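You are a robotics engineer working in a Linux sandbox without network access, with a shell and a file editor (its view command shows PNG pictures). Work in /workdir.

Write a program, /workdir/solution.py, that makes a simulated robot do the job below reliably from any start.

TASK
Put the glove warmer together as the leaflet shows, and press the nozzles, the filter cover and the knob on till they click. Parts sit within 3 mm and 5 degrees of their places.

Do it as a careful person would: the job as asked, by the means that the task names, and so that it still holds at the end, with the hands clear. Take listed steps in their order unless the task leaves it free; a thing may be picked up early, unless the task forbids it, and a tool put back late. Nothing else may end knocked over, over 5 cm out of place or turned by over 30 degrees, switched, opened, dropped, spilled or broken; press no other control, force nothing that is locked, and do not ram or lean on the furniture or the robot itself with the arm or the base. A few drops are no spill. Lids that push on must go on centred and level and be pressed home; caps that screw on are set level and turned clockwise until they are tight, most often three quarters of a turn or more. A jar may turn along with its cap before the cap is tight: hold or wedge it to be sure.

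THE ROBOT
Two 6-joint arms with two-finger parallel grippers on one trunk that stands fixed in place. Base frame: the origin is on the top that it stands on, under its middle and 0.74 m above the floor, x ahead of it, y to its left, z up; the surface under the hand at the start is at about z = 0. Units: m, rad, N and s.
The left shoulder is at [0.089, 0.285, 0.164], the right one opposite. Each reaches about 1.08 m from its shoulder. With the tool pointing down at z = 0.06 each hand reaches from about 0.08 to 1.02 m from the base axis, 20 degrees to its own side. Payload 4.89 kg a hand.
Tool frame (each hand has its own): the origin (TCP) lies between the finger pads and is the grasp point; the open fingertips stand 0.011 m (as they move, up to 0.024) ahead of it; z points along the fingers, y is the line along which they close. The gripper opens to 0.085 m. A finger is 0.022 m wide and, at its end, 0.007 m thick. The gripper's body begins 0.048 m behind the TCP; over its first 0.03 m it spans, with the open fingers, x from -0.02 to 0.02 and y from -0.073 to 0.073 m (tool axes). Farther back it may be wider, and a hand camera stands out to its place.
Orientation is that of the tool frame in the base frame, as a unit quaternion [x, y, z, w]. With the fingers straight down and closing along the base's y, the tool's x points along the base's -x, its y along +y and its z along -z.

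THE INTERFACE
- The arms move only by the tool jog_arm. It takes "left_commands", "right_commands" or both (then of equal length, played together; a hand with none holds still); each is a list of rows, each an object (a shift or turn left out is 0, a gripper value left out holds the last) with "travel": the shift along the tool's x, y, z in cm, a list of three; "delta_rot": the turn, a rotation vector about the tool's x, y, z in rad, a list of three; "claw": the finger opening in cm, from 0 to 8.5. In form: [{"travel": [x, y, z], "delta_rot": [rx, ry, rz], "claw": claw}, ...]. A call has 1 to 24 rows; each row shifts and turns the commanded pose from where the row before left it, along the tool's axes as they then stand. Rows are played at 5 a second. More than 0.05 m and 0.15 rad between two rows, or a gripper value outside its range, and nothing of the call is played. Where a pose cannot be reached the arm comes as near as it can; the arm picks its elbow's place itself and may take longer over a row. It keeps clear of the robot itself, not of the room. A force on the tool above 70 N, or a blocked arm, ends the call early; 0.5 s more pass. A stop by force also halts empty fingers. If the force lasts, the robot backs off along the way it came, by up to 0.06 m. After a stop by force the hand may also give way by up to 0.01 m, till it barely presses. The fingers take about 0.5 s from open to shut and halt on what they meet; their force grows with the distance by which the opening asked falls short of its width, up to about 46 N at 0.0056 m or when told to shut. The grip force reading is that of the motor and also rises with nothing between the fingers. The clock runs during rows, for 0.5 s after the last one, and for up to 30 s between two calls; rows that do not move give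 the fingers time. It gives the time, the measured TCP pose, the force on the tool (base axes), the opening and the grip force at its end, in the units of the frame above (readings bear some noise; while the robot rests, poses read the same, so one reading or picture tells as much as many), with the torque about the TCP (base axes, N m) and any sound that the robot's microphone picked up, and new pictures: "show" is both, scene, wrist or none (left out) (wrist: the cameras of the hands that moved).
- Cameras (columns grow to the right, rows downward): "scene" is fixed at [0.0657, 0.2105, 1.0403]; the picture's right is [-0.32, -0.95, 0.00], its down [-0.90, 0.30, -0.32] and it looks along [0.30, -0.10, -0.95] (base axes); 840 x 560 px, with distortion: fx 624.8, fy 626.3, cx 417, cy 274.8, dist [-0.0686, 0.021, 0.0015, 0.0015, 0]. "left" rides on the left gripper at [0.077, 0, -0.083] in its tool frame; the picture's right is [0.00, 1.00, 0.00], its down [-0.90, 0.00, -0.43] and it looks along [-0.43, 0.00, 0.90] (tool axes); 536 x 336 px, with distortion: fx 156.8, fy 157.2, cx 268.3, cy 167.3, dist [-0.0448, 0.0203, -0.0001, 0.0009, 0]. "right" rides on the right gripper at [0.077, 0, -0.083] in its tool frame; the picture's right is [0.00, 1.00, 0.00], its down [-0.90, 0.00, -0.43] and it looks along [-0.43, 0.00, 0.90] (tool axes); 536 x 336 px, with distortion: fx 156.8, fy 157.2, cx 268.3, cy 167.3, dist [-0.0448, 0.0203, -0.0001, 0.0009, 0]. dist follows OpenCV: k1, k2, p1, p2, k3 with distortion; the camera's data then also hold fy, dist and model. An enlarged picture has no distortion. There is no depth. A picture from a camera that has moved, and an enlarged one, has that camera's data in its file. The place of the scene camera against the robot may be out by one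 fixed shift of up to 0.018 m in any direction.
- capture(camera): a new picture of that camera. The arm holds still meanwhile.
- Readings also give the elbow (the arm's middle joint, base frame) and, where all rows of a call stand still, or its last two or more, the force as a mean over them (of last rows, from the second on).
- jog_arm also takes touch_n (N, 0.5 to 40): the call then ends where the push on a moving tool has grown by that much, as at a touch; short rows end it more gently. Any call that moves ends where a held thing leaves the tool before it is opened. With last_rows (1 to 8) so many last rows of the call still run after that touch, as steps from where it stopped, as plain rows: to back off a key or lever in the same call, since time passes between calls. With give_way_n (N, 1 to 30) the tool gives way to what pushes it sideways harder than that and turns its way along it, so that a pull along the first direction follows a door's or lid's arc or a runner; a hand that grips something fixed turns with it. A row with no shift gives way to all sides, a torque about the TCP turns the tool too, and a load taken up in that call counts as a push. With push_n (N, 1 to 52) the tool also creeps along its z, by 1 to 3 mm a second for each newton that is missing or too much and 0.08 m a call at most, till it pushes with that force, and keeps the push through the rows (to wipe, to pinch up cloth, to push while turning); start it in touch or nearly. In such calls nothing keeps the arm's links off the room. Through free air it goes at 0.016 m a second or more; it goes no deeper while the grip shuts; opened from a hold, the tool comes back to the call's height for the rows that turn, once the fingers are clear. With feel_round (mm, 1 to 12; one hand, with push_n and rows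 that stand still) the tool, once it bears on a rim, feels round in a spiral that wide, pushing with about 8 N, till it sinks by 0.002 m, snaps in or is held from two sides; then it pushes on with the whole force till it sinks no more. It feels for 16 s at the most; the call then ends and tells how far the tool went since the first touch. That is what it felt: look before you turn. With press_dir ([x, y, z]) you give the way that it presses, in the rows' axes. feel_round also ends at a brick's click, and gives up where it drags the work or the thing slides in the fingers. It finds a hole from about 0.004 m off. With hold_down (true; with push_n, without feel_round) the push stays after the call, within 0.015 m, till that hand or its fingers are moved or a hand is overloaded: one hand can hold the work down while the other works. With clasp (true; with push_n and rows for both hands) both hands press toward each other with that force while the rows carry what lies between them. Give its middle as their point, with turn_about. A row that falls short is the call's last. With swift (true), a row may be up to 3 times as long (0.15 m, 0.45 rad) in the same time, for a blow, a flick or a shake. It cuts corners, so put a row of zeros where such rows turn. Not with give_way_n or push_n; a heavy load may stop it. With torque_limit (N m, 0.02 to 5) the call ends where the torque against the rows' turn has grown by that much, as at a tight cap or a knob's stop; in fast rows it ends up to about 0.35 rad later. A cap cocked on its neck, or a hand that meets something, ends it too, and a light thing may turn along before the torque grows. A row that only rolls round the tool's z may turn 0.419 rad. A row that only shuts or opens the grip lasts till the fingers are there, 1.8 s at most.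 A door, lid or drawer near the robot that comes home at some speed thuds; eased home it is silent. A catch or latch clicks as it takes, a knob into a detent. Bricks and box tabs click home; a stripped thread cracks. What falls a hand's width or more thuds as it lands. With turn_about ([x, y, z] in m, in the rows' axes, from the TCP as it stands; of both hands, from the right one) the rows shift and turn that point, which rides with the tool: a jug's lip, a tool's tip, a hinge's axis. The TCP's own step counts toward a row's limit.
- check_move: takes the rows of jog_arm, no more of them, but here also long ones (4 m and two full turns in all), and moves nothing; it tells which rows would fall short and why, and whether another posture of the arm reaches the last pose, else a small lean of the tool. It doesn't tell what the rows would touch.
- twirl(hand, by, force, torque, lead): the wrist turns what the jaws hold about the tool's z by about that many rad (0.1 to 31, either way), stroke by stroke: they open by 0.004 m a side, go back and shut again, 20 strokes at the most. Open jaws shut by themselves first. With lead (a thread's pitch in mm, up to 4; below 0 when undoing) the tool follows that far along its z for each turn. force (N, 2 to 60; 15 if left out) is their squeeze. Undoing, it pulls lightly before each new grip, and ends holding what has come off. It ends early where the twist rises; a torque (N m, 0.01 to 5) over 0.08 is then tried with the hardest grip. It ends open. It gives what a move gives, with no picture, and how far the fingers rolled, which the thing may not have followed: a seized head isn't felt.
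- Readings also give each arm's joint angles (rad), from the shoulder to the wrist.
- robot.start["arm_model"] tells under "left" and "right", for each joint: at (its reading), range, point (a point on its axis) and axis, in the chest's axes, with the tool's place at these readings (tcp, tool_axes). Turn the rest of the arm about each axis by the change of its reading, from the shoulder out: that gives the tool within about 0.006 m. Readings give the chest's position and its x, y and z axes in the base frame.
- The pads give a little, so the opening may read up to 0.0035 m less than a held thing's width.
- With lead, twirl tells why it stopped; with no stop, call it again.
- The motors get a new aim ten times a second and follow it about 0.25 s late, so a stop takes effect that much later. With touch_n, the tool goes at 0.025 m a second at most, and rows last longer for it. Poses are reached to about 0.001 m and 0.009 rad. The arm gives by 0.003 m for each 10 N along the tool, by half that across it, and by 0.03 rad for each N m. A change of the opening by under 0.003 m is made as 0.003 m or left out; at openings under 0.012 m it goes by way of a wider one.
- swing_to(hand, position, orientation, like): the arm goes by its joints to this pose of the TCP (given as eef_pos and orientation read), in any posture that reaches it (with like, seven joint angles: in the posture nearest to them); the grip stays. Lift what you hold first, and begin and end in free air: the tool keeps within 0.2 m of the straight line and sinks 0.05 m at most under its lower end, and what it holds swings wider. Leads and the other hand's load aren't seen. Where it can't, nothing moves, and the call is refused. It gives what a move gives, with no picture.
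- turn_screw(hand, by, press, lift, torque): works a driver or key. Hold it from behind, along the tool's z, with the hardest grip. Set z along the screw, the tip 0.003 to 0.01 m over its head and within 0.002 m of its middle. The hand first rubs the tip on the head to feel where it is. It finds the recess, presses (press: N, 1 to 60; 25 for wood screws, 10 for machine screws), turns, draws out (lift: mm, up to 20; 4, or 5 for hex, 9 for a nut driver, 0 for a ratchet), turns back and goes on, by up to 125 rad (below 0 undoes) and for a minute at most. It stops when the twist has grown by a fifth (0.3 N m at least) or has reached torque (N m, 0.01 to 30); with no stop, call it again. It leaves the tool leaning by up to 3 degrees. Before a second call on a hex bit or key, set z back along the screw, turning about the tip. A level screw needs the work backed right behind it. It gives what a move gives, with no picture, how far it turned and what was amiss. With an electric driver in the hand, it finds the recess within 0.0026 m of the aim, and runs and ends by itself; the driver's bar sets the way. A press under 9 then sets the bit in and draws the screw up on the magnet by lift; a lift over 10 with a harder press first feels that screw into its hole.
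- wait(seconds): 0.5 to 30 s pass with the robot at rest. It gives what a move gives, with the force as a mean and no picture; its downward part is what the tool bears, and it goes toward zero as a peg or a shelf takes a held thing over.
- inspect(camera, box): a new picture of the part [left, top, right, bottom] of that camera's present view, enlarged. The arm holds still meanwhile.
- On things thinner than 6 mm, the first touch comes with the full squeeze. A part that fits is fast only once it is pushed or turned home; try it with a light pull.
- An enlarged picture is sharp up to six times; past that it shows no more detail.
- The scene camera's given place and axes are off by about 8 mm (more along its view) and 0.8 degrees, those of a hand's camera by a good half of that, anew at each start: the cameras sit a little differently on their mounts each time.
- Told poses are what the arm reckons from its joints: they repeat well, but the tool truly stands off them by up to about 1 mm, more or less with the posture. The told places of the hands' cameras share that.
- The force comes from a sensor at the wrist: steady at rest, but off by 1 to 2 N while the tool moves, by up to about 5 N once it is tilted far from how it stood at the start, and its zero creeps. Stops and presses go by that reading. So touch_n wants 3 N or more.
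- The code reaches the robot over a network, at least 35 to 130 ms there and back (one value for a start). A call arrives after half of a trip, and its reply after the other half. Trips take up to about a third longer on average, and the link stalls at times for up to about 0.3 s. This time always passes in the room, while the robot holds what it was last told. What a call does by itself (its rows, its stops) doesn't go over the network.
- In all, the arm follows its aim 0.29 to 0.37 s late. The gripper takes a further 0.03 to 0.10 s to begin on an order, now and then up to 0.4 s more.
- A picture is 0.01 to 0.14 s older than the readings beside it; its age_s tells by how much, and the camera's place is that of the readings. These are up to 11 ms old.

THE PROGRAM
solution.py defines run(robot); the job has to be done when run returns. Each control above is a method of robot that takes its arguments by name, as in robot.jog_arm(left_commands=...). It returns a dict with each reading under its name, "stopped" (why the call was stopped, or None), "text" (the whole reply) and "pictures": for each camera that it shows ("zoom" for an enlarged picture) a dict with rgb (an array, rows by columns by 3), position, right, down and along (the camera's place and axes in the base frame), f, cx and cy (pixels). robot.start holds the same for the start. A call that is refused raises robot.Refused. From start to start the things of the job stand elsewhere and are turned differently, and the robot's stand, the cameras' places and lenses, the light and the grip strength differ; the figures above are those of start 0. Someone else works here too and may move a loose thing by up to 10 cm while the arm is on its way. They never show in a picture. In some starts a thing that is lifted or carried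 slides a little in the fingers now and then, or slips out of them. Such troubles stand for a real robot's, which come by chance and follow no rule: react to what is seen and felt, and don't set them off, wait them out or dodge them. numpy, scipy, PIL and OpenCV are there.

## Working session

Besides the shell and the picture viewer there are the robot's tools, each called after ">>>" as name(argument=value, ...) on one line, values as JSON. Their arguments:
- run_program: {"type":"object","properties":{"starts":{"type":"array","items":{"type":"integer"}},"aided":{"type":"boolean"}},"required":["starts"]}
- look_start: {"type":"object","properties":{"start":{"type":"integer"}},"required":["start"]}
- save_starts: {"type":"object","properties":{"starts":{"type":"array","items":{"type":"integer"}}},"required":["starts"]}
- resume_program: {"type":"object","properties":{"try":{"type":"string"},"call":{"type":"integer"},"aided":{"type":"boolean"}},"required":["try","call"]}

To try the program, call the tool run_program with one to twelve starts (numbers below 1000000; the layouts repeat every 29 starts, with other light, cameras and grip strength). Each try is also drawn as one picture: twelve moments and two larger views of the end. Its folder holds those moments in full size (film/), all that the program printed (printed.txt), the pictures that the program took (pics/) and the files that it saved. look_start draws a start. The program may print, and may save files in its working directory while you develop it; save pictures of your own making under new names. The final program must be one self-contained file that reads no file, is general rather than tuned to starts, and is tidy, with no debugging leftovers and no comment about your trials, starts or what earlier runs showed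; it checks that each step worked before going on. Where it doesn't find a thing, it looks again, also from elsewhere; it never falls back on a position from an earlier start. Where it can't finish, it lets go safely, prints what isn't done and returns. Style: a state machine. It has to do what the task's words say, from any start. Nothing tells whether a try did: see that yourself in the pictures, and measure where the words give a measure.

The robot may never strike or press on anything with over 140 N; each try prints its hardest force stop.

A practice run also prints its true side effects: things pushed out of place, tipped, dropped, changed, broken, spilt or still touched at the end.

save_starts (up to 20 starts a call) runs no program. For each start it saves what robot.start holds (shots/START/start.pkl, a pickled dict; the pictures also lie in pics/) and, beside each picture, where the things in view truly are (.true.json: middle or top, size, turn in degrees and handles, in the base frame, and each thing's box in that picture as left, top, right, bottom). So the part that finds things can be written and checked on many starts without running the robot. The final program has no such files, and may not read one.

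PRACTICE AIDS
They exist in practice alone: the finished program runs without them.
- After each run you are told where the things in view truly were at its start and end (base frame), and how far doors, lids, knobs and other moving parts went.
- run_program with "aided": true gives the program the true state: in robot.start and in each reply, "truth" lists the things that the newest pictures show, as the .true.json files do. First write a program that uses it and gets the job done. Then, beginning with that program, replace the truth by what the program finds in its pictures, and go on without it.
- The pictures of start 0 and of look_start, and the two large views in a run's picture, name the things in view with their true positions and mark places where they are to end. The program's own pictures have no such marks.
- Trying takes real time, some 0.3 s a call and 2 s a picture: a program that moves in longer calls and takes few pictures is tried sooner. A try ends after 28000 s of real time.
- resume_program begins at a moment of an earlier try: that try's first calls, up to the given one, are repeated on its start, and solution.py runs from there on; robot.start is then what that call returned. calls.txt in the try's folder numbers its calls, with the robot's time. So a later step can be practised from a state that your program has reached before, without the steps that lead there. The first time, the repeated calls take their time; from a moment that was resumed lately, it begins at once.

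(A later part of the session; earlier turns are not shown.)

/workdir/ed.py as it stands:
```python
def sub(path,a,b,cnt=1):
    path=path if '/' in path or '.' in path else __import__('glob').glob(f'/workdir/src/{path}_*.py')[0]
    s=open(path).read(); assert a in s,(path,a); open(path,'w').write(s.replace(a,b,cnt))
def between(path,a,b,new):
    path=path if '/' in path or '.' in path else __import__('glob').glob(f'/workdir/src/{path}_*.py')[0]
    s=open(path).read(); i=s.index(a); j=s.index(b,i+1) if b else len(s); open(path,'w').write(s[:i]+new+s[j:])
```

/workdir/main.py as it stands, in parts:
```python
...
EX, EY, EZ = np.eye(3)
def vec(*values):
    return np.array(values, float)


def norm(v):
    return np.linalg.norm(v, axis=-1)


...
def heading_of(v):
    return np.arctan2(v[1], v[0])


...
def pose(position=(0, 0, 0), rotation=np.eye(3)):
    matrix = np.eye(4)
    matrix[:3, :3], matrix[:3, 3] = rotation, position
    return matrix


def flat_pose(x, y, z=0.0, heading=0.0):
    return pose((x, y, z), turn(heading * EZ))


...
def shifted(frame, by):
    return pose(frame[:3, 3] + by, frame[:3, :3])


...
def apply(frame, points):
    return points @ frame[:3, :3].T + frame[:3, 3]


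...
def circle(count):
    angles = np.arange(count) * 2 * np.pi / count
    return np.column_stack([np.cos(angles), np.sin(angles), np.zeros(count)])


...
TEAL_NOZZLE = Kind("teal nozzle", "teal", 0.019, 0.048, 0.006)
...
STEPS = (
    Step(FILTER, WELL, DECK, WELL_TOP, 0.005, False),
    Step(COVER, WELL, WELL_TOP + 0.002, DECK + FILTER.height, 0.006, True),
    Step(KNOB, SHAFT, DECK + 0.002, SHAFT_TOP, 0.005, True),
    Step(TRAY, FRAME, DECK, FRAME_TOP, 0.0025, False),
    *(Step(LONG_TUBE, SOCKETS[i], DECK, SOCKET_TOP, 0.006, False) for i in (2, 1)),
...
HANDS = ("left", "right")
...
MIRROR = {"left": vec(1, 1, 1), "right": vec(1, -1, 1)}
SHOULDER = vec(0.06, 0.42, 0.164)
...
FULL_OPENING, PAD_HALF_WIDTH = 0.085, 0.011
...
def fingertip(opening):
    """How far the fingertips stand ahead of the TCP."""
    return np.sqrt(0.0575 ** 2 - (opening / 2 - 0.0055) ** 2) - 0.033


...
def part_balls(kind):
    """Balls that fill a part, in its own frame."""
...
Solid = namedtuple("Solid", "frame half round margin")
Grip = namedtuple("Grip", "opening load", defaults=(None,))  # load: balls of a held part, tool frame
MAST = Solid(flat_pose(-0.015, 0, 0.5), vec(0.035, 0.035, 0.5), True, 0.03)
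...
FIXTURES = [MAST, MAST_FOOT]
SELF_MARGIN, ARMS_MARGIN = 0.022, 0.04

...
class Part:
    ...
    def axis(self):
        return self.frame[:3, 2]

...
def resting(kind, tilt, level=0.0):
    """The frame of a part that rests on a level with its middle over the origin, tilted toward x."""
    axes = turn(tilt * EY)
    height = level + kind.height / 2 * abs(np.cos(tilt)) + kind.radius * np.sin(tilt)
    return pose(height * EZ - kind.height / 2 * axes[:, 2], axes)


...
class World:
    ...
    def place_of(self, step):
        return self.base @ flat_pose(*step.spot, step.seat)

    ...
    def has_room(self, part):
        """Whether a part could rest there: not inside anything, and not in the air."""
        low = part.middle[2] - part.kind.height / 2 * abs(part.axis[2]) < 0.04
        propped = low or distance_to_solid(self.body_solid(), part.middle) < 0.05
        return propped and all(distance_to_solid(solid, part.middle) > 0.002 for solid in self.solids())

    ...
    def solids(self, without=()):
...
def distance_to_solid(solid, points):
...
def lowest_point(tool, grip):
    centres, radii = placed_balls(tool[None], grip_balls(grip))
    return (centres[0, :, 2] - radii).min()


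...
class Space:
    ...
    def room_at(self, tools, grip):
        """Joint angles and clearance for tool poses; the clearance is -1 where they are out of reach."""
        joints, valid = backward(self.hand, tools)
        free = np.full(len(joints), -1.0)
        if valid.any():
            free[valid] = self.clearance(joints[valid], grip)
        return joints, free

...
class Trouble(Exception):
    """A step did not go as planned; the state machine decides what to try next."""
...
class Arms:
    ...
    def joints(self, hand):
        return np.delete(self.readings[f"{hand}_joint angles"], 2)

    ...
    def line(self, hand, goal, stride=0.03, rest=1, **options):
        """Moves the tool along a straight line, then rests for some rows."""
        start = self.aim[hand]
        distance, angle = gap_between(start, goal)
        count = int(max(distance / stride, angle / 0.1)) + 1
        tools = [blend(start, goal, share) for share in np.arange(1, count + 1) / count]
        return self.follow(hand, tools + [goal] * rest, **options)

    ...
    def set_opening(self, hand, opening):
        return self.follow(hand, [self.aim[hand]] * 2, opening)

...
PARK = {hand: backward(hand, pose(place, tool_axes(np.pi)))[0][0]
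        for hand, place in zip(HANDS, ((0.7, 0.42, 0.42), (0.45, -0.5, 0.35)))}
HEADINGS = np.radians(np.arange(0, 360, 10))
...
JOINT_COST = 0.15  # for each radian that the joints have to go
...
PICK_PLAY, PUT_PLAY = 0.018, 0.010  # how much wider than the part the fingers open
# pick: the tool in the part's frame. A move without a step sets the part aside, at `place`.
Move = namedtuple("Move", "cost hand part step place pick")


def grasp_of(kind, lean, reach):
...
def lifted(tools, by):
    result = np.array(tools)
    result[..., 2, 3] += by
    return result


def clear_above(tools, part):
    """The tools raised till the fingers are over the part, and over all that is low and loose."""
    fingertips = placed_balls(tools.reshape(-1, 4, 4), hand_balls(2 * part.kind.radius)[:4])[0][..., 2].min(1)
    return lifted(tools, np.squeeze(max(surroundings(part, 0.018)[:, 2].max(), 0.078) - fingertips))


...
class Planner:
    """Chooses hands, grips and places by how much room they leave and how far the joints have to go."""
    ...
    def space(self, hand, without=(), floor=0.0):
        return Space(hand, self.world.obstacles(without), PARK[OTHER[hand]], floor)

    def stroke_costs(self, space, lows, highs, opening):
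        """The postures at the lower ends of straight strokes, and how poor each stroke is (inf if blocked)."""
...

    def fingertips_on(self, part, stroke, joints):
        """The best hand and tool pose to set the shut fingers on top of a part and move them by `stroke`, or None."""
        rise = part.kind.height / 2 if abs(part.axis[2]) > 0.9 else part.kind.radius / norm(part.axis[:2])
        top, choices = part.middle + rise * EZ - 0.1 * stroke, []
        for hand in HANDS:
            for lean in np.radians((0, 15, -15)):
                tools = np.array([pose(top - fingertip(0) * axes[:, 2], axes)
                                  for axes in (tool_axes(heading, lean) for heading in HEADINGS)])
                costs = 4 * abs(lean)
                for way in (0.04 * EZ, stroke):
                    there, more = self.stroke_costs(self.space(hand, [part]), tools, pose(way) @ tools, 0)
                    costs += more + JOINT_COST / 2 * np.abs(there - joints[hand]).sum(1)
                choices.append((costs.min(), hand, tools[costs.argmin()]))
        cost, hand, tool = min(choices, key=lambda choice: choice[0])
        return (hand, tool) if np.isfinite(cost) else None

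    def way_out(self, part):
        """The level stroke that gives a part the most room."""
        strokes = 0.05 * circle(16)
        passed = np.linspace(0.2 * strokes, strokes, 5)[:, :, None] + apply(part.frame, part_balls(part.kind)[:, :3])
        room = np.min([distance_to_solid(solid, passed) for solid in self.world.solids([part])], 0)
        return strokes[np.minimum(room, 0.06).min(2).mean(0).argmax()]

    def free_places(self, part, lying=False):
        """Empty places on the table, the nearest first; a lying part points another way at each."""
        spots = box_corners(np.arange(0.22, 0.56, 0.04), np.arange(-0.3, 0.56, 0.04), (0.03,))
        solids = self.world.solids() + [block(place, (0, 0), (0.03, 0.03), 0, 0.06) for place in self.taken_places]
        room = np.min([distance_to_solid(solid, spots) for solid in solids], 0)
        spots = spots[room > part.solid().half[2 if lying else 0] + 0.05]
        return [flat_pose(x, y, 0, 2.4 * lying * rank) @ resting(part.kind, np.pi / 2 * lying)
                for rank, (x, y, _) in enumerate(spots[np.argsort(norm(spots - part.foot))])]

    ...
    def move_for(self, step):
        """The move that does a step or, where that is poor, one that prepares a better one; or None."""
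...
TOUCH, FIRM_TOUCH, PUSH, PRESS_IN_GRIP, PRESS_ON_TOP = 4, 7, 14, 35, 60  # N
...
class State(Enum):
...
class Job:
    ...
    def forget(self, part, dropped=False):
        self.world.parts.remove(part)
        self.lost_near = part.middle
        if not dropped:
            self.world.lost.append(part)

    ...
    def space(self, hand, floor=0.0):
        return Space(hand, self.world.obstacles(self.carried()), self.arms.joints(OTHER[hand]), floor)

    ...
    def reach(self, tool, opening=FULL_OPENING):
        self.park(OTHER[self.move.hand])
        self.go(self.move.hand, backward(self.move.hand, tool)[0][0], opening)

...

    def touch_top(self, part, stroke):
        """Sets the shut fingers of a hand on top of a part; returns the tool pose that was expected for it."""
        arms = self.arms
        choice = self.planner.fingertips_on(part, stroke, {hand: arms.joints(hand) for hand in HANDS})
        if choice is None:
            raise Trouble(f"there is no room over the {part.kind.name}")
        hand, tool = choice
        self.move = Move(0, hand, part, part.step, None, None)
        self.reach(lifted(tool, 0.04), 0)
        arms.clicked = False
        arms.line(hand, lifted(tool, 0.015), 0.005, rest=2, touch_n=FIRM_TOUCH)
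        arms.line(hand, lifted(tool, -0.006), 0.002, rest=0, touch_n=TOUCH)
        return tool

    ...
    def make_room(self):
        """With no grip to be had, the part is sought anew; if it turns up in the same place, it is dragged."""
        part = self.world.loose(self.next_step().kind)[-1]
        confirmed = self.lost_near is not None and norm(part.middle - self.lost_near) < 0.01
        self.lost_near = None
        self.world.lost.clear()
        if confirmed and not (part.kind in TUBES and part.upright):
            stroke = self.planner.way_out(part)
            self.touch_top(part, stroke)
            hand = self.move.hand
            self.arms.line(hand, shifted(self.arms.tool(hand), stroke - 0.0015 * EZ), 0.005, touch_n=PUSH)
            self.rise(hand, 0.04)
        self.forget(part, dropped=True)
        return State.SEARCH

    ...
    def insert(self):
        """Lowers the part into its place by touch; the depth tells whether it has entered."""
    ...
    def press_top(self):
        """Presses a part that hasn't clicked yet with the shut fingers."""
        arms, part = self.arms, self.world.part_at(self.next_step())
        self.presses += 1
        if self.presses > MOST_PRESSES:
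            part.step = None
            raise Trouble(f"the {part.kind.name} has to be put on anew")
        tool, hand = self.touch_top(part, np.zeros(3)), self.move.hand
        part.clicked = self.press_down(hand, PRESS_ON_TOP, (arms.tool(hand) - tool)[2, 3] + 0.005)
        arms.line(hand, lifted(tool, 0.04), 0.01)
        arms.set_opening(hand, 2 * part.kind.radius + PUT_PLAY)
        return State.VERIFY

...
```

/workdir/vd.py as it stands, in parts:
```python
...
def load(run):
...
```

```bash
cd /workdir && cat > w/t132.py <<'EOF'
import json,glob,numpy as np,cv2,os,sys
# pictures in which the mast is seen from low/side views
P=np.array([0.02,0,0.07]);out=[]
for f in glob.glob('/workdir/runs/03[345]_*/pics/*_zoom.json'):
    j=json.load(open(f)); d=P-np.array(j['position']); z=d@j['along']
    if z<0.08: continue
    u=j['cx']+j['f']*(d@j['right'])/z; v=j['cy']+j['f']*(d@j['down'])/z
    if 70<u<466 and 60<v<270:
        dd=d/np.linalg.norm(d); out.append((j['f']/z,np.degrees(np.arcsin(-dd[2])),np.degrees(np.arctan2(-d[1],-d[0])),f))
out.sort(key=lambda o:o[1]-o[0]/40)
for o in out[:14]: print(np.round(o[:3]),o[3][14:])
import pickle; pickle.dump(out,open('/workdir/w/mastviews.pkl','wb'))
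sys.path.insert(0,'/workdir')
ims=[]
for o in out[:9]:
    im=cv2.imread(o[3][:-4]+'png'); j=json.load(open(o[3]))
    def pr(p):
        d=np.array(p)-np.array(j['position']); z=d@j['along']
        return (int(j['cx']+j['f']*(d@j['right'])/z),int(j['cy']+j['f']*(d@j['down'])/z)) if z>0.02 else None
    for z in (0,0.05,0.1,0.15,0.2):
        for x in (-0.05,0,0.05,0.1):
            q=pr((x,0,z))
            if q: cv2.circle(im,q,2,(0,255,255) if x else (0,0,255),-1)
    im=cv2.resize(im,(520,326)); cv2.putText(im,o[3][18:-10],(3,15),0,.5,(0,255,255),1); ims.append(im)
cv2.imwrite('/workdir/w/a.png',np.vstack([np.hstack(ims[k:k+3]) for k in range(0,9,3)]))
EOF
python3 w/t132.py
```

```text
[552.   3.  62.] 034_start115/pics/321_zoom.json
[757.  15.  47.] 034_start121/pics/262_zoom.json
[751.  15.  45.] 033_start106/pics/440_zoom.json
[286.   4.  63.] 034_start115/pics/735_zoom.json
[733.  16.  52.] 035_start134/pics/208_zoom.json
[733.  16.  52.] 033_start105/pics/227_zoom.json
[891.  20. -12.] 035_start131/pics/1232_zoom.json
[906.  21. -13.] 035_start131/pics/649_zoom.json
[912.  21. -12.] 035_start131/pics/1272_zoom.json
[644.  16.  39.] 035_start131/pics/456_zoom.json
[643.  16.  39.] 035_start131/pics/442_zoom.json
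[930.  23.  30.] 033_start109/pics/423_zoom.json
[1179.   31.  -62.] 033_start102/pics/529_zoom.json
[290.   9.  60.] 034_start115/pics/305_zoom.json
```

View /workdir/w/a.png

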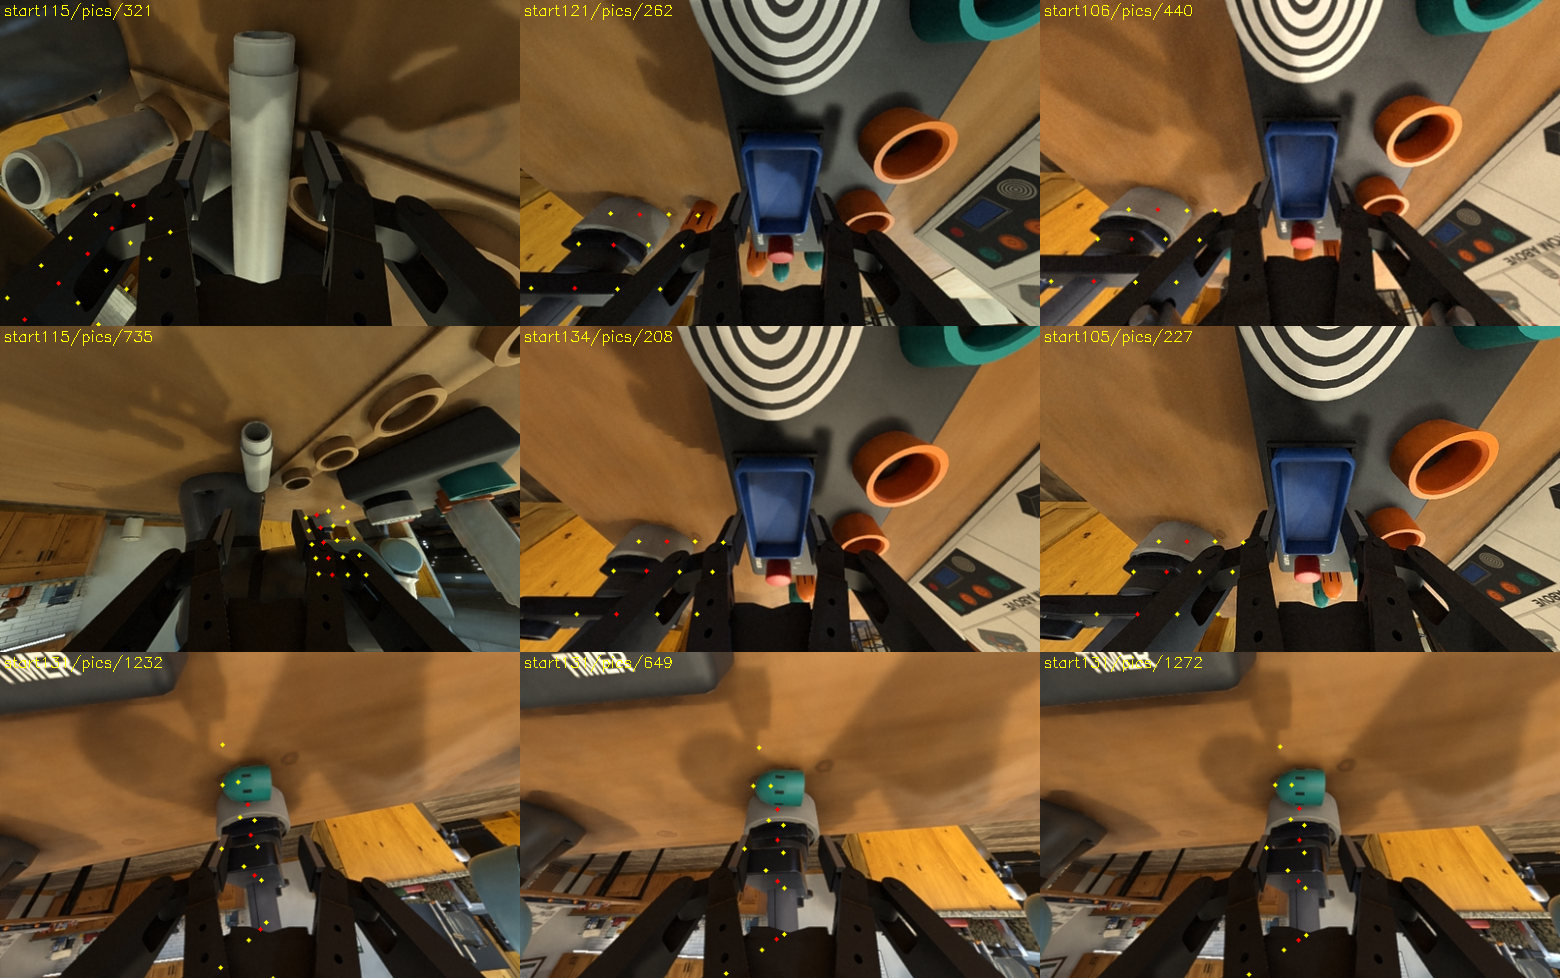

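```bash
cd /workdir && cat > w/t133.py <<'EOF'
import json,glob,numpy as np,cv2,os,sys
cx,r,h,x1,yh,z0,z1=map(float,sys.argv[1:8])
L=[('035_start131',k) for k in (579,584,625,661,733,649)]+[('034_start121',262),('035_start131',700),('033_start102',529)]
ims=[]
for run,k in L:
    f=f'/workdir/runs/{run}/pics/{k:03d}_zoom'; im=cv2.imread(f+'.png'); j=json.load(open(f+'.json'))
    def pr(p):
        d=np.array(p)-np.array(j['position']); z=d@j['along']
        return (int(j['cx']+j['f']*(d@j['right'])/z),int(j['cy']+j['f']*(d@j['down'])/z)) if z>0.02 else None
    def poly(ps,c):
        q=[pr(p) for p in ps]
        for a,b in zip(q,q[1:]):
            if a and b: cv2.line(im,a,b,c,1)
    t=np.linspace(0,2*np.pi,40)
    for z in (0,h): poly([(cx+r*np.cos(a),r*np.sin(a),z) for a in t],(0,255,255))
    for z,c in ((z0,(255,128,0)),(z1,(0,0,255))): poly([(-.08,-yh,z),(x1,-yh,z),(x1,yh,z),(-.08,yh,z)],c)
    im=cv2.resize(im,(520,326)); cv2.putText(im,str(k),(3,15),0,.5,(0,255,255),1); ims.append(im)
cv2.imwrite('/workdir/w/a.png',np.vstack([np.hstack(ims[k:k+3]) for k in range(0,9,3)]))
EOF
python3 w/t133.py -0.01 0.054 0.028 0.072 0.027 0.09 0.11
```

```text
(no output)
```

View /workdir/w/a.png

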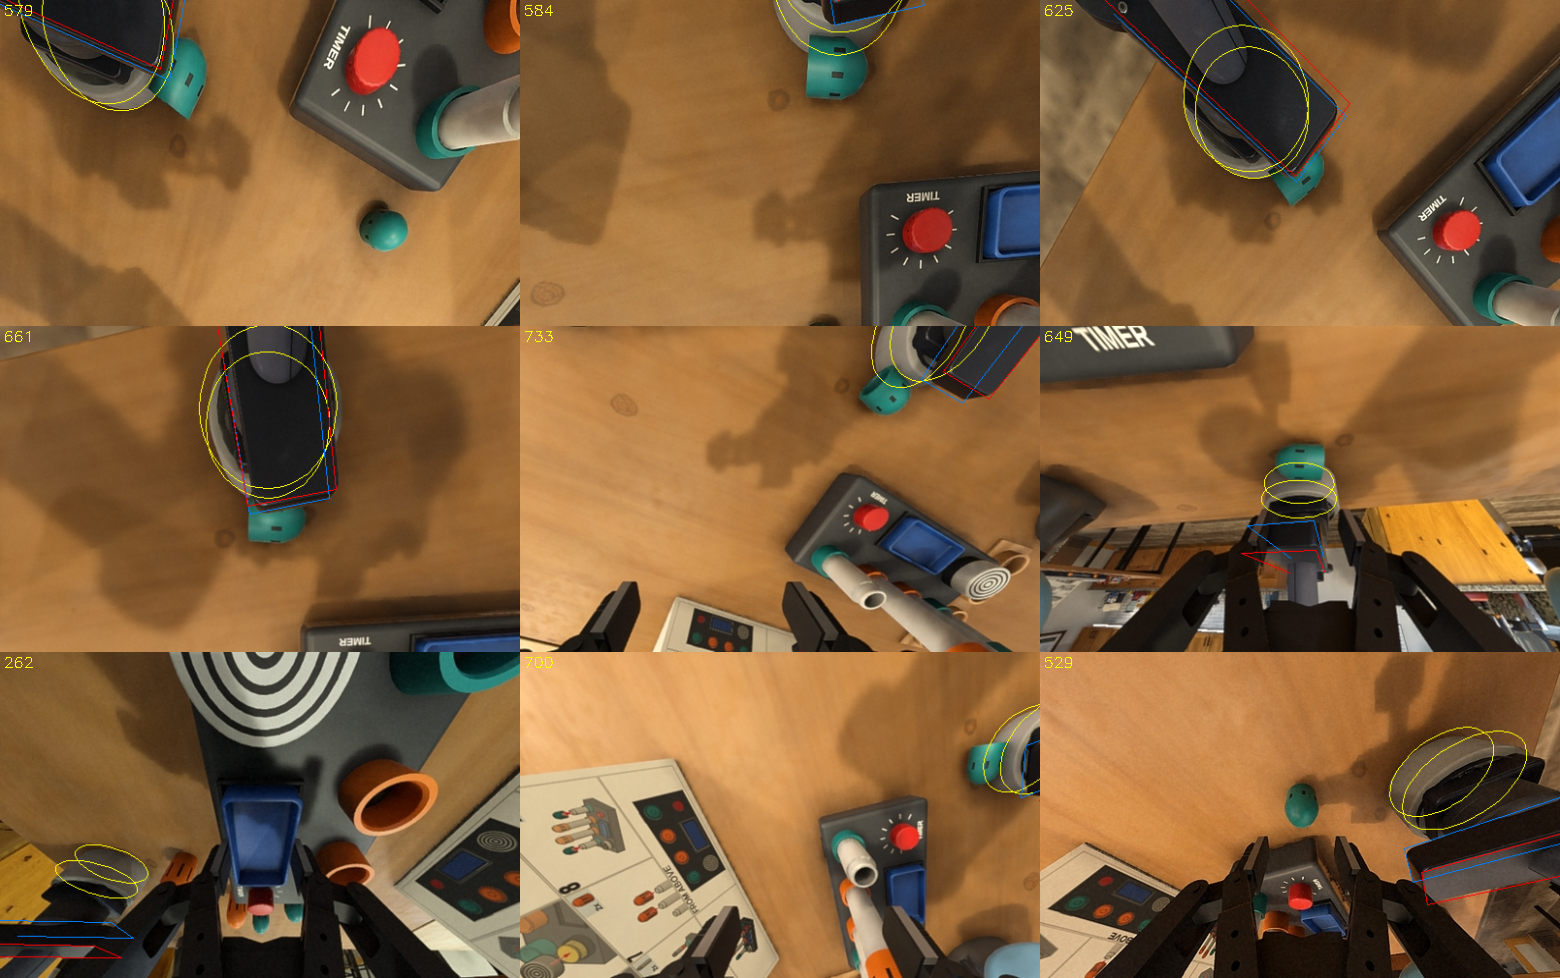

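```bash
cd /workdir && sed -n 60,120p devrun.py; cat ed.py build.sh; grep -n "FIXTURES\|MAST" src/*.py; sed -n '/^class Arms/,/^class Camera/p' solution.py | grep -n "def \|\"\"\"" | head -70
```

```text
    for s in State:
        if hasattr(job,s.name.lower()): wrap(s.name.lower())
    pd=job.press_down
    def press_down(hand,*a):
        n=len(rec.log); out=pd(hand,*a); R=[r for _,_,r in rec.log[n-2:] if hand+'_eef_pos' in r]; p0=np.array(R[0][hand+'_eef_pos'])
        k=max(range(len(R)),key=lambda i:R[i][hand+'_force'][2]); print('    peak',R[k][hand+'_force'],'at',r1(R[k][hand+'_eef_pos']-p0),'end',r1(R[-1][hand+'_eef_pos']-p0),len(R),out); return out
    job.press_down=press_down
def dropper(job,rec):
    import json,os
    todo={int(k):v for k,v in json.load(open('/workdir/w/drop.json')).items()} if os.path.exists('/workdir/w/drop.json') else {}
    a=job.arms; tr=a.travel
    def travel(hand,corners):
        m=job.move
        if job.held is None or hand!=m.hand or not m.step or STEPS.index(m.step) not in todo: return tr(hand,corners)
        k=todo.pop(STEPS.index(m.step)); tools=list(forward(hand,interpolate(hand,corners,.04,.135))[0])[1:]; k=min(k,len(tools)-1)
        tools=tools[:k+4]; tools+=tools[-1:]*2; rows=a.rows_to(hand,tools); rows[k]['claw']=100*(2*m.part.kind.radius+.012); rows[-1]['claw']=0
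        a.note(rec.jog_arm(**{hand+'_commands':rows})); a.aim[hand]=a.tool(hand); a.set_opening(hand,0); print('    DROP',m.part.kind.name,'at',tools[k][:3,3].round(3))
        return 'dropped on purpose'
    a.travel=travel
    if 97 in todo:
        last=todo.pop(97); ns=job.next_step; job.next_step=lambda: None if ns() in STEPS[last+1:] else ns()
    if todo.pop(98,0):
        orig=M.shows_other_end; downs=Counter(); sd=job.set_down
        def set_down():
            out=sd(); downs[job.move.part.kind]+=out is State.RELEASE; print('    DROP-FLIP',downs[job.move.part.kind]); return out
        job.set_down=set_down
        M.shows_other_end=lambda v,p: orig(v,p)!=(p.kind in MARKED_ENDS and downs[p.kind]<2 and abs(unit(v.eye-p.middle)@p.axis)>=.5)
    if todo.pop(99,0):
        mf=job.planner.move_for; wo=job.planner.way_out; done=set()
        def way_out(p): done.add(job.next_step()); s=wo(p); print('    DROP-DRAG',p.middle.round(3),p.axis.round(2),s.round(3)); return s
        job.planner.way_out=way_out
        job.planner.move_for=lambda st: None if st not in done and not job.world.loose(st.kind)[-1].upright else mf(st)
def run(robot):
    rec=Rec(robot); job=Job(rec); instrument(job,rec); dropper(job,rec)
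    import contextlib
    with open('log.txt','w') as f, contextlib.redirect_stdout(f):
        try: job.run()
        except Exception: print(traceback.format_exc()[-1500:])
    pickle.dump(rec.log,open('log.pkl','wb')); pickle.dump(rec.snaps,open('snaps.pkl','wb'))
    print(''.join([l for l in open('log.txt') if re.match(r'[a-z_]+: |Not done|The glove|\w*Error',l)][-6:])[-500:])
def replay(run,keep=None):
    import glob
    rec=Rec(Replay(pickle.load(open(glob.glob(f'/workdir/runs/{run}*/log.pkl')[0],'rb')))); job=Job(rec); instrument(job,rec,keep)
    try: job.run()
    except End as e: print(e)
    return job,rec
def sub(path,a,b,cnt=1):
    path=path if '/' in path or '.' in path else __import__('glob').glob(f'/workdir/src/{path}_*.py')[0]
    s=open(path).read(); assert a in s,(path,a); open(path,'w').write(s.replace(a,b,cnt))
def between(path,a,b,new):
    path=path if '/' in path or '.' in path else __import__('glob').glob(f'/workdir/src/{path}_*.py')[0]
    s=open(path).read(); i=s.index(a); j=s.index(b,i+1) if b else len(s); open(path,'w').write(s[:i]+new+s[j:])
#!/bin/bash
cd /workdir; cat src/p[0-9]*.py > main.py
src/p2_plan.py:9:MAST = Solid(flat_pose(-0.015, 0, 0.5), vec(0.035, 0.035, 0.5), True, 0.03)
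src/p2_plan.py:10:MAST_FOOT = Solid(flat_pose(-0.015, 0, 0.05), vec(0.06, 0.06, 0.05), True, 0.015)
src/p2_plan.py:11:FIXTURES = [MAST, MAST_FOOT]
src/p2_plan.py:117:        found = FIXTURES + self.part_solids(without)
src/p2_plan.py:200:        for solid in self.solids[len(FIXTURES):]:
src/p5_eyes.py:207:        areas = [view.open_area(FIXTURES + [self.world.body_solid()] + view.arms) for view in views]
src/p5_eyes.py:217:        known = FIXTURES + world.part_solids() + world.socket_solids() + [world.leaflet_solid()]
2:    """The robot's controls in terms of poses in the base frame."""
4:    def __init__(self, robot):
9:    def tool(self, hand):
13:    def joints(self, hand):
16:    def opening(self, hand):
19:    def force(self, hand):
22:    def note(self, reply):
23:        """Takes in a reply; returns why the arm was stopped, or None."""
28:    def rows_to(self, hand, tools):
33:    def follow(self, hand, tools, opening=None, **options):
34:        """Plays one row for each pose; returns why the arm was stopped, or None."""
48:    def line(self, hand, goal, stride=0.03, rest=1, **options):
49:        """Moves the tool along a straight line, then rests for some rows."""
56:    def settle(self, hand, goal):
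57:        """Takes out what a move has fallen short of its goal."""
62:    def travel(self, hand, corners):
67:    def set_opening(self, hand, opening):
70:    def swing(self, hand, joints):
71:        """Goes to a posture by the joints, which also turns a wrist over."""
77:    def rest(self):
101:def lathe(profile, spot=(0, 0)):
105:def box_corners(xs, ys, zs):
109:def hull_of(solid):
114:def ring_marks(radius, z, outward, spot=(0, 0), count=32):
118:def base_shape():
130:def part_shape(kind):
148:def leaflet_shape():
154:def hand_pieces(opening):
155:    """Convex point sets, in the tool frame, that cover the hand as its camera sees it."""
177:def told_frame(picture):
```

```bash
cd /workdir && sed -n '/^def tool_axes/,/^def box_corners/p' solution.py | head -50; sed -n '/    def line/,/    def travel/p' solution.py | head -50; sed -n '/    def set_opening/,/^# ----/p' solution.py | head -30; sed -n '/^def hull_of/,/^def /p' solution.py; sed -n 540,600p runs/035_start131/calls.txt | tr '\n' ';'
```

```text
def tool_axes(heading, lean=0.0):
    """Tool pointing down with its camera toward `heading`, the fingers leaning that way by `lean`."""
    side = vec(np.cos(heading), np.sin(heading), 0)
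    x, z = np.cos(lean) * side + np.sin(lean) * EZ, np.sin(lean) * side - np.cos(lean) * EZ
    return np.column_stack([x, np.cross(z, x), z])


def circle(count):
    angles = np.arange(count) * 2 * np.pi / count
    return np.column_stack([np.cos(angles), np.sin(angles), np.zeros(count)])


# ---------------------------------------------------------------------------------------------
# The product: sizes in m. A part's frame lies in the middle of its foot, with z along its axis.
# The base's frame lies under its middle, with x along the row of sockets toward the timer.
# ---------------------------------------------------------------------------------------------
BASE_HALF = (0.150, 0.076)
DECK = 0.055
SOCKETS = [(x, 0.041) for x in (-0.111, -0.037, 0.037, 0.111)]
SOCKET_COLOURS = ("teal", "orange", "orange", "teal")
SOCKET_OUTER, SOCKET_TOP = 0.0215, 0.079
WELL, WELL_OUTER, WELL_TOP = (-0.0995, -0.0355), 0.028, 0.067
SHAFT, SHAFT_RADIUS, SHAFT_TOP = (0.108, -0.036), 0.003, 0.068
FRAME, FRAME_HALF, FRAME_TOP = (0.008, -0.037), (0.054, 0.029), 0.060
TRAY_HALF, TRAY_CORNER = (0.050, 0.025), 0.005
NECK, NECK_RADIUS, BORE = 0.014, 0.0126, 0.0102
COVER_RINGS, COVER_RING_WIDTH = (0.005, 0.011, 0.017, 0.023), 0.0024
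CUP_FLOOR, CUP_TOP, CUP_RADIUS = 0.006, 0.022, 0.023  # the tube holder

# reach: how far above the part's foot the lowest corner of a fingertip lies in the usual grip.
Kind = namedtuple("Kind", "name colour radius height reach")
FILTER = Kind("air filter", "yellow", 0.023, 0.028, 0.015)
COVER = Kind("filter cover", "white", 0.028, 0.020, 0.004)
KNOB = Kind("timer knob", "red", 0.016, 0.020, 0.004)
TRAY = Kind("drip tray", "blue", 0.025, 0.020, 0.008)
LONG_TUBE = Kind("long tube", "white", 0.0159, 0.154, 0.112)
SHORT_TUBE = Kind("short tube", "white", 0.0159, 0.099, 0.057)
ORANGE_NOZZLE = Kind("orange nozzle", "orange", 0.019, 0.060, 0.010)
TEAL_NOZZLE = Kind("teal nozzle", "teal", 0.019, 0.048, 0.006)
TUBES = (LONG_TUBE, SHORT_TUBE)
NOZZLES = (ORANGE_NOZZLE, TEAL_NOZZLE)
# The upper ends of the round parts, as (radius, depth under the top).
DOME = ((0.019, 0.020), (0.0132, 0.0054), (0.007, 0.0013), (0.001, 0))
CROWNS = {FILTER: ((0.0228, 0),), COVER: ((0.028, 0.0013), (0.0274, 0)), KNOB: ((0.0158, 0.0016), (0.0151, 0)),
          ORANGE_NOZZLE: DOME, TEAL_NOZZLE: DOME}

# Heights of the part's foot. seat: when it is home; mouth: where it begins to enter;
# proud: the most that it stands over its seat once it has entered.
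Step = namedtuple("Step", "kind spot seat mouth proud clicks")
STEPS = (
    def line(self, hand, goal, stride=0.03, rest=1, **options):
        """Moves the tool along a straight line, then rests for some rows."""
        start = self.aim[hand]
        distance, angle = gap_between(start, goal)
        count = int(max(distance / stride, angle / 0.1)) + 1
        tools = [blend(start, goal, share) for share in np.arange(1, count + 1) / count]
        return self.follow(hand, tools + [goal] * rest, **options)

    def settle(self, hand, goal):
        """Takes out what a move has fallen short of its goal."""
        for _ in range(3):
            if np.any(np.greater(gap_between(goal, self.tool(hand)), (0.0008, 0.007))):
                self.line(hand, goal, rest=2)

    def travel(self, hand, corners):
    def set_opening(self, hand, opening):
        return self.follow(hand, [self.aim[hand]] * 2, opening)

    def swing(self, hand, joints):
        """Goes to a posture by the joints, which also turns a wrist over."""
        tool = forward(hand, joints)[0][0]
        self.note(self.robot.swing_to(hand=hand, position=tool[:3, 3].tolist(), like=np.insert(joints, 2, 0).tolist(),
                                      orientation=Rotation.from_matrix(tool[:3, :3]).as_quat().tolist()))
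        self.aim[hand] = self.tool(hand)

    def rest(self):
        self.note(self.robot.wait(seconds=0.5))


# ---------------------------------------------------------------------------------------------
def hull_of(solid):
    x, y, z = solid.half + solid.margin
    return apply(solid.frame, lathe([(x, -z), (x, z)]) if solid.round else box_corners((-x, x), (-y, y), (-z, z)))


def ring_marks(radius, z, outward, spot=(0, 0), count=32):
540 861.1 s jog_arm;541 864.9 s jog_arm;542 866.0 s wait;543 866.0 s inspect;544 867.5 s jog_arm;545 869.6 s jog_arm;546 873.9 s jog_arm;547 875.0 s wait;548 876.1 s wait;549 876.2 s inspect;550 877.4 s wait;551 877.4 s inspect;552 878.8 s jog_arm;553 880.7 s jog_arm;554 882.8 s jog_arm;555 884.0 s jog_arm;556 885.1 s jog_arm;557 886.3 s jog_arm;558 887.4 s jog_arm;559 888.6 s jog_arm;560 889.7 s jog_arm;561 890.9 s jog_arm;562 892.0 s jog_arm;563 893.8 s jog_arm;564 895.1 s jog_arm;565 896.7 s jog_arm;566 897.7 s wait;567 897.8 s inspect;568 909.3 s jog_arm;569 910.9 s jog_arm;570 912.0 s wait;571 912.0 s inspect;572 913.1 s wait;573 913.2 s inspect;574 916.7 s jog_arm;575 917.8 s wait;576 917.8 s inspect;577 918.9 s wait;578 919.0 s inspect;579 925.8 s jog_arm;580 926.9 s wait;581 927.0 s inspect;582 930.5 s jog_arm;583 931.5 s wait;584 931.6 s inspect;585 934.7 s jog_arm;586 935.8 s wait;587 935.8 s inspect;588 938.5 s jog_arm;589 939.6 s wait;590 939.7 s inspect;591 944.9 s jog_arm;592 946.5 s jog_arm;593 952.1 s jog_arm;594 953.0 s jog_arm;595 954.1 s wait;596 954.2 s inspect;597 955.4 s wait;598 955.5 s inspect;599 956.7 s wait;600 958.2 s jog_arm;
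```

```bash
cd /workdir && cp solution.py w/solution_v34.py && python3 - <<'EOF'
from ed import *
between('p2','MAST = Solid','SELF_MARGIN, ARMS_MARGIN','''MAST = Solid(flat_pose(-0.015, 0, 0.56), vec(0.035, 0.035, 0.44), True, 0.03)
MAST_BAR = Solid(flat_pose(-0.024, 0, 0.1), vec(0.096, 0.027, 0.012), False, 0.006)
MAST_FOOT = Solid(flat_pose(-0.012, 0, 0.045), vec(0.055, 0.055, 0.045), True, 0.005)
FIXTURES = [MAST, MAST_BAR, MAST_FOOT]
ARM_FEET = [Solid(pose(SHOULDER * MIRROR[hand] * (1, 1, 0)), vec(0.075, 0.075, 0.1), True, 0) for hand in HANDS]
''')
between('p6','    def fingertips_on','    def way_out','''    def handling(self, part, tools, opening, ends, joints):
        """The best hand, and the best of the tool poses at a part, for straight strokes to all the `ends`; or None."""
        choices = []
        for hand in HANDS:
            costs = 4 * np.arccos(np.minimum(-tools[:, 2, 2], 1))
            for end in ends:
                there, more = self.stroke_costs(self.space(hand, [part]), tools, end, opening)
                costs += more + JOINT_COST / 2 * np.abs(there - joints[hand]).sum(1)
            choices.append((costs.min(), hand, tools[costs.argmin()]))
        cost, hand, tool = min(choices, key=lambda choice: choice[0])
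        return (hand, tool) if np.isfinite(cost) else None

    def fingertips_on(self, part, stroke, joints):
        """The best hand and tool pose to set the shut fingers on top of a part and move them by `stroke`, or None."""
        rise = part.kind.height / 2 if abs(part.axis[2]) > 0.9 else part.kind.radius / norm(part.axis[:2])
        tools = tools_at(part.middle + rise * EZ - 0.1 * stroke, fingertip(0), HEADINGS, np.radians((0, 15, -15)))
        return self.handling(part, tools, 0, (lifted(tools, 0.04), pose(stroke) @ tools), joints)

    def fingers_on_ends(self, part, stroke, joints):
        """The best hand and tool pose to take a short, lying part by its ends and move it by `stroke`, or None."""
        opening = part.kind.height + PICK_PLAY
        if abs(part.axis[2]) > 0.3 or opening > FULL_OPENING:
            return None
        across = heading_of(part.axis) + vec(-0.5, 0.5) * np.pi
        tools = tools_at(part.middle, fingertip(part.kind.height) - 0.007, across, np.radians(np.arange(-70, 71, 5)))
        ends = backed(tools), pose(stroke) @ tools, pose(stroke) @ backed(tools)
        return self.handling(part, tools, opening, ends, joints)

''')
sub('p6','for solid in self.world.solids([part])], 0)\n        return strokes','for solid in self.world.solids([part]) + ARM_FEET], 0)\n        return strokes')
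sub('p6','def clear_above(','''def backed(tools):
    """The tools drawn back along the fingers till those are clear of what was between them."""
    return tools @ pose(-0.045 * EZ)


def tools_at(point, ahead, headings, leans):
    """The tools, for all the headings and leans, that have a point that far ahead of the TCP."""
    return np.array([pose(point - ahead * axes[:, 2], axes)
                     for axes in (tool_axes(heading, lean) for lean in leans for heading in headings)])


def clear_above(''')
between('p7','    def touch_top','    def press_down','''    def postures(self):
        return {hand: self.arms.joints(hand) for hand in HANDS}

    def touch_top(self, part, stroke):
        """Sets the shut fingers of a hand on top of a part; returns the tool pose that was expected for it."""
        arms, choice = self.arms, self.planner.fingertips_on(part, stroke, self.postures())
        if choice is None:
            raise Trouble(f"there is no room over the {part.kind.name}")
        hand, tool = choice
        self.move = Move(0, hand, part, part.step, None, None)
        self.reach(lifted(tool, 0.04), 0)
        arms.clicked = False
        arms.line(hand, lifted(tool, 0.015), 0.005, rest=2, touch_n=FIRM_TOUCH)
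        arms.line(hand, lifted(tool, -0.006), 0.002, rest=0, touch_n=TOUCH)
        return tool

    def drag(self, part, stroke):
        """Moves a part over the table with the fingertips on its top."""
        self.touch_top(part, stroke)
        hand = self.move.hand
        self.arms.line(hand, shifted(self.arms.tool(hand), stroke - 0.0015 * EZ), 0.005, touch_n=PUSH)
        self.rise(hand, 0.04)

    def pull_by_ends(self, part, stroke):
        """Moves a part over the table with a finger at each end; False if the fingers can't get there."""
        arms, choice = self.arms, self.planner.fingers_on_ends(part, stroke, self.postures())
        if choice is None:
            return False
        (hand, tool), opening = choice, part.kind.height + PICK_PLAY
        self.move = Move(0, hand, part, None, None, None)
        self.reach(backed(tool), opening)
        arms.line(hand, tool, 0.005, touch_n=FIRM_TOUCH)
        reached = norm((arms.tool(hand) - tool)[:3, 3]) < 0.004
        if reached:
            arms.set_opening(hand, 0)
            arms.line(hand, shifted(tool, stroke), 0.005, touch_n=PUSH)
            arms.set_opening(hand, opening)
        arms.line(hand, backed(arms.tool(hand)), 0.01)
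        return reached

''')
between('p7','            stroke = self.planner.way_out(part)','        self.forget(part, dropped=True)\n        return State.SEARCH','''            stroke = self.planner.way_out(part)
            if not self.pull_by_ends(part, stroke):
                self.drag(part, stroke)
''')
sub('p7','if it turns up in the same place, it is dragged.','if it turns up in the same place, it is pulled out.')
EOF
./build.sh; awk 'length>120' main.py
cat > w/t134.py <<'EOF'
import sys; sys.path.insert(0,'/workdir')
from main import *
def world131():
    w=World(); w.base=flat_pose(0.25,0.139,0,np.radians(-96.5)); w.leaflet=flat_pose(0.51,0.042,0,np.radians(-92))
    w.cups=[vec(x,0.381+(x-.286)*.07) for x in (.187,.253,.319,.385)]
    for s in STEPS[:-1]: w.parts.append(Part(s.kind,w.place_of(s),s,s.clicks))
    return w
if __name__=='__main__':
    w=world131(); P=Planner(w)
    p=Part(TEAL_NOZZLE,flat_pose(0.061,-0.013,0,np.radians(80))@resting(TEAL_NOZZLE,np.pi/2)); print(w.has_room(p)); w.parts.append(p)
    for i in range(4):
        m=P.move_for(STEPS[-1]); print('move',m and (round(m.cost,1),m.hand,m.step is None))
        if m: break
        s=P.way_out(p); c=P.fingers_on_ends(p,s,PARK); print(s.round(3),c and (c[0],c[1][:3,3].round(3),c[1][:3,2].round(2),c[1][:3,0].round(2)),P.fingertips_on(p,s,PARK) is not None)
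        p.frame=shifted(p.frame,s)
EOF
python3 w/t134.py
```

```text
True
move None
[ 0.046 -0.019  0.   ] None False
move None
[-0.019 -0.046  0.   ] ('right', array([ 0.112, -0.033,  0.033]), array([-0.34,  0.06, -0.94]), array([ 0.93, -0.16, -0.34])) True
move (np.float64(2.1), 'right', True)
```

```bash
cd /workdir && cat > w/t135.py <<'EOF'
import sys; sys.path.insert(0,'/workdir'); sys.path.insert(0,'/workdir/w')
from t134 import *
w=world131(); P=Planner(w)
p=Part(TEAL_NOZZLE,flat_pose(0.061,-0.013,0,np.radians(80))@resting(TEAL_NOZZLE,np.pi/2)); w.parts.append(p)
s=P.way_out(p); op=p.kind.height+PICK_PLAY
across = heading_of(p.axis) + vec(-0.5, 0.5) * np.pi
for h in across:
  for lean in range(-70,71,10):
    t=tools_at(p.middle,fingertip(p.kind.height)-0.007,[h],[np.radians(lean)])
    if t[0,0,2]>0: continue
    print(round(np.degrees(h)),lean,[[round(1000*P.space(hand,[p]).room_at(x,Grip(op))[1][0]) for x in (t,backed(t),pose(s)@t,pose(s)@backed(t))] for hand in HANDS], round(1000*lowest_point(t[0],Grip(op))))
EOF
python3 w/t135.py
```

```text
-10 -70 [[-48, -33, -48, -33], [-48, -33, -48, -33]] -44
-10 -60 [[-30, -8, -25, -11], [-25, -8, -25, -11]] -21
-10 -50 [[-46, -14, -12, -10], [-1, 5, -12, -10]] 3
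-10 -40 [[-36, 0, -30, -2], [2, 16, -6, -2]] 11
-10 -30 [[-21, 14, -24, 8], [-4, 14, 1, 8]] 12
-10 -20 [[-14, 3, -19, 18], [-14, 3, 9, 18]] 13
-10 -10 [[-33, -25, -4, 24], [-33, -25, -4, 24]] 15
-10 0 [[-52, -52, -13, -10], [-52, -52, -13, -2]] 16
170 0 [[-64, -88, -46, -46], [-64, -88, -46, -46]] 16
170 10 [[-76, -68, -26, -18], [-76, -68, -26, -18]] 15
170 20 [[-54, -39, -19, 11], [-54, -39, -4, 11]] 13
170 30 [[-31, -8, -24, 8], [-31, -8, 1, 8]] 12
170 40 [[-36, 0, -30, -2], [-7, 22, -6, -2]] 11
170 50 [[-46, -14, -12, -10], [8, 10, -12, -10]] 10
170 60 [[-30, -8, -22, -11], [-5, -8, -22, -11]] 9
170 70 [[-17, -18, -33, -25], [-15, -18, -33, -25]] -3
```

```bash
cd /workdir && python3 - <<'EOF'
from ed import *
between('p6','    def handling','    def free_places','''    def handling(self, part, tools, opening, stroke, ends, joints):
        """The best hand, and the best of the tool poses at a part, for straight ways to all the `ends`; or None."""
        choices = []
        for hand in HANDS:
            costs = 4 * np.arccos(np.minimum(-tools[:, 2, 2], 1))
            for end in ends:
                there, more = self.stroke_costs(self.space(hand, [part]), tools, end, opening)
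                costs += more + JOINT_COST / 2 * np.abs(there - joints[hand]).sum(1)
            choices.append((costs.min(), hand, tools[costs.argmin()]))
        cost, hand, tool = min(choices, key=lambda choice: choice[0])
        return Handling(hand, tool, stroke) if np.isfinite(cost) else None

    def fingertips_on(self, part, strokes, joints):
        """Yields how to set the shut fingers on top of a part, for each of the strokes; None where they can't."""
        rise = part.kind.height / 2 if abs(part.axis[2]) > 0.9 else part.kind.radius / norm(part.axis[:2])
        for stroke in strokes:
            tools = tools_at(part.middle + rise * EZ - 0.1 * stroke, fingertip(0), HEADINGS, np.radians((0, 15, -15)))
            yield self.handling(part, tools, 0, stroke, (lifted(tools, 0.04), pose(stroke) @ tools), joints)

    def fingers_on_ends(self, part, strokes, joints):
        """Like `fingertips_on`, for taking a short, lying part by its ends."""
        opening, across = part.kind.height + PICK_PLAY, heading_of(part.axis) + vec(-0.5, 0.5) * np.pi
        if abs(part.axis[2]) < 0.3 and opening < FULL_OPENING:
            tools = tools_at(part.middle, fingertip(part.kind.height) - 0.007, across, np.radians(range(-70, 71, 5)))
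            for stroke in strokes:
                ends = backed(tools), pose(stroke) @ tools, pose(stroke) @ backed(tools)
                yield self.handling(part, tools, opening, stroke, ends, joints)

    def ways_out(self, part):
        """Level strokes that give a part more room, the best first."""
        strokes = 0.05 * circle(16)
        passed = np.linspace(0 * strokes, strokes, 6)[:, :, None] + apply(part.frame, part_balls(part.kind)[:, :3])
        room = np.min([distance_to_solid(solid, passed) for solid in self.world.solids([part]) + ARM_FEET], (0, 3))
        ranks = np.argsort(-np.minimum(room, 0.06).mean(0))
        return [strokes[i] for i in ranks if i == ranks[0] or room[1:, i].min() > room[0, i]]

''')
sub('p6','Move = namedtuple("Move", "cost hand part step place pick")\n','''Move = namedtuple("Move", "cost hand part step place pick")
Handling = namedtuple("Handling", "hand tool stroke")  # the tool pose at a part, and the shift that follows
''')
between('p7','    def postures','    def press_down','''    def first_handling(self, ways, part, strokes):
        """The first of a planner's ways to handle a part that a hand has room for, or None."""
        handling = next(filter(None, ways(part, strokes, {hand: self.arms.joints(hand) for hand in HANDS})), None)
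        if handling:
            self.move = Move(0, handling.hand, part, part.step, None, None)
        return handling

    def touch_top(self, part, strokes):
        """Sets the shut fingers of a hand on top of a part, ready for one of the strokes; returns the handling."""
        arms, handling = self.arms, self.first_handling(self.planner.fingertips_on, part, strokes)
        if handling is None:
            raise Trouble(f"there is no room over the {part.kind.name}")
        hand, tool, _ = handling
        self.reach(lifted(tool, 0.04), 0)
        arms.clicked = False
        arms.line(hand, lifted(tool, 0.015), 0.005, rest=2, touch_n=FIRM_TOUCH)
        arms.line(hand, lifted(tool, -0.006), 0.002, rest=0, touch_n=TOUCH)
        return handling

    def drag(self, part, strokes):
        """Moves a part over the table with the fingertips on its top."""
        hand, _, stroke = self.touch_top(part, strokes)
        self.arms.line(hand, shifted(self.arms.tool(hand), stroke - 0.0015 * EZ), 0.005, touch_n=PUSH)
        self.rise(hand, 0.04)

    def pull_by_ends(self, part, strokes):
        """Moves a part over the table with a finger at each end; False if the fingers can't get there."""
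        arms, handling = self.arms, self.first_handling(self.planner.fingers_on_ends, part, strokes)
        if handling is None:
            return False
        (hand, tool, stroke), opening = handling, part.kind.height + PICK_PLAY
        self.reach(backed(tool), opening)
        arms.line(hand, tool, 0.005, touch_n=FIRM_TOUCH)
        reached = norm((arms.tool(hand) - tool)[:3, 3]) < 0.004
        if reached:
            arms.set_opening(hand, 0)
            arms.line(hand, shifted(tool, stroke), 0.005, touch_n=PUSH)
            arms.set_opening(hand, opening)
        arms.line(hand, backed(arms.tool(hand)), 0.01)
        return reached

''')
between('p7','            stroke = self.planner.way_out(part)','        self.forget(part, dropped=True)\n        return State.SEARCH','''            strokes = self.planner.ways_out(part)
            if not self.pull_by_ends(part, strokes):
                self.drag(part, strokes)
''')
sub('p7','tool, hand = self.touch_top(part, np.zeros(3)), self.move.hand','hand, tool, _ = self.touch_top(part, [np.zeros(3)])')
s=open('devrun.py').read()
s=s.replace("wo=job.planner.way_out;","wo=job.planner.ways_out;").replace("p.axis.round(2),s.round(3)); return s","p.axis.round(2),s[0].round(3)); return s").replace("job.planner.way_out=way_out","job.planner.ways_out=way_out")
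open('devrun.py','w').write(s)
EOF
./build.sh; awk 'length>120' main.py
cat > w/t136.py <<'EOF'
import sys,time; sys.path.insert(0,'/workdir'); sys.path.insert(0,'/workdir/w')
from t134 import *
def sim(p,verbose=True):
    w=world131(); P=Planner(w); ok=w.has_room(p); w.parts.append(p); log=[]
    step=next(s for s in STEPS[::-1] if s.kind is p.kind)
    for i in range(4):
        m=P.move_for(step)
        if m: log.append(f'move {m.cost:.1f} {m.hand}'); break
        S=P.ways_out(p); c=next(filter(None,P.fingers_on_ends(p,S,PARK)),None); how='pull'
        if not c: c=next(filter(None,P.fingertips_on(p,S,PARK)),None); how='drag'
        if not c: log.append('STUCK'); break
        log.append(f'{how} {c.hand} {c.stroke[:2].round(2)} z{c.tool[:3,2].round(1)}'); p.frame=shifted(p.frame,c.stroke)
    return ok,log
for a in (-120,-90,-60,-30,-10,10,30,60,90):
    t=time.time(); A=np.radians(a); c=vec(-0.01+0.072*np.cos(A),0.072*np.sin(A))
    print(a,sim(Part(TEAL_NOZZLE,flat_pose(*c,0,A+np.pi/2)@resting(TEAL_NOZZLE,np.pi/2))),round(time.time()-t))
EOF
python3 w/t136.py
```

```text
-120 (True, ['STUCK']) 9
-90 (True, ['STUCK']) 10
-60 (True, ['STUCK']) 10
-30 (True, ['pull left [ 0.05 -0.02] z[-0.7  0.4 -0.6]', 'pull right [-0.   -0.05] z[-0.2  0.1 -1. ]', 'move 1.5 right']) 27
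-10 (True, ['pull right [ 0.04 -0.04] z[-0.6  0.1 -0.8]', 'pull right [-0.   -0.05] z[-0.4  0.1 -0.9]', 'move 5.7 left']) 23
10 (True, ['STUCK']) 8
30 (True, ['STUCK']) 8
60 (True, ['STUCK']) 9
90 (True, ['STUCK']) 9
```

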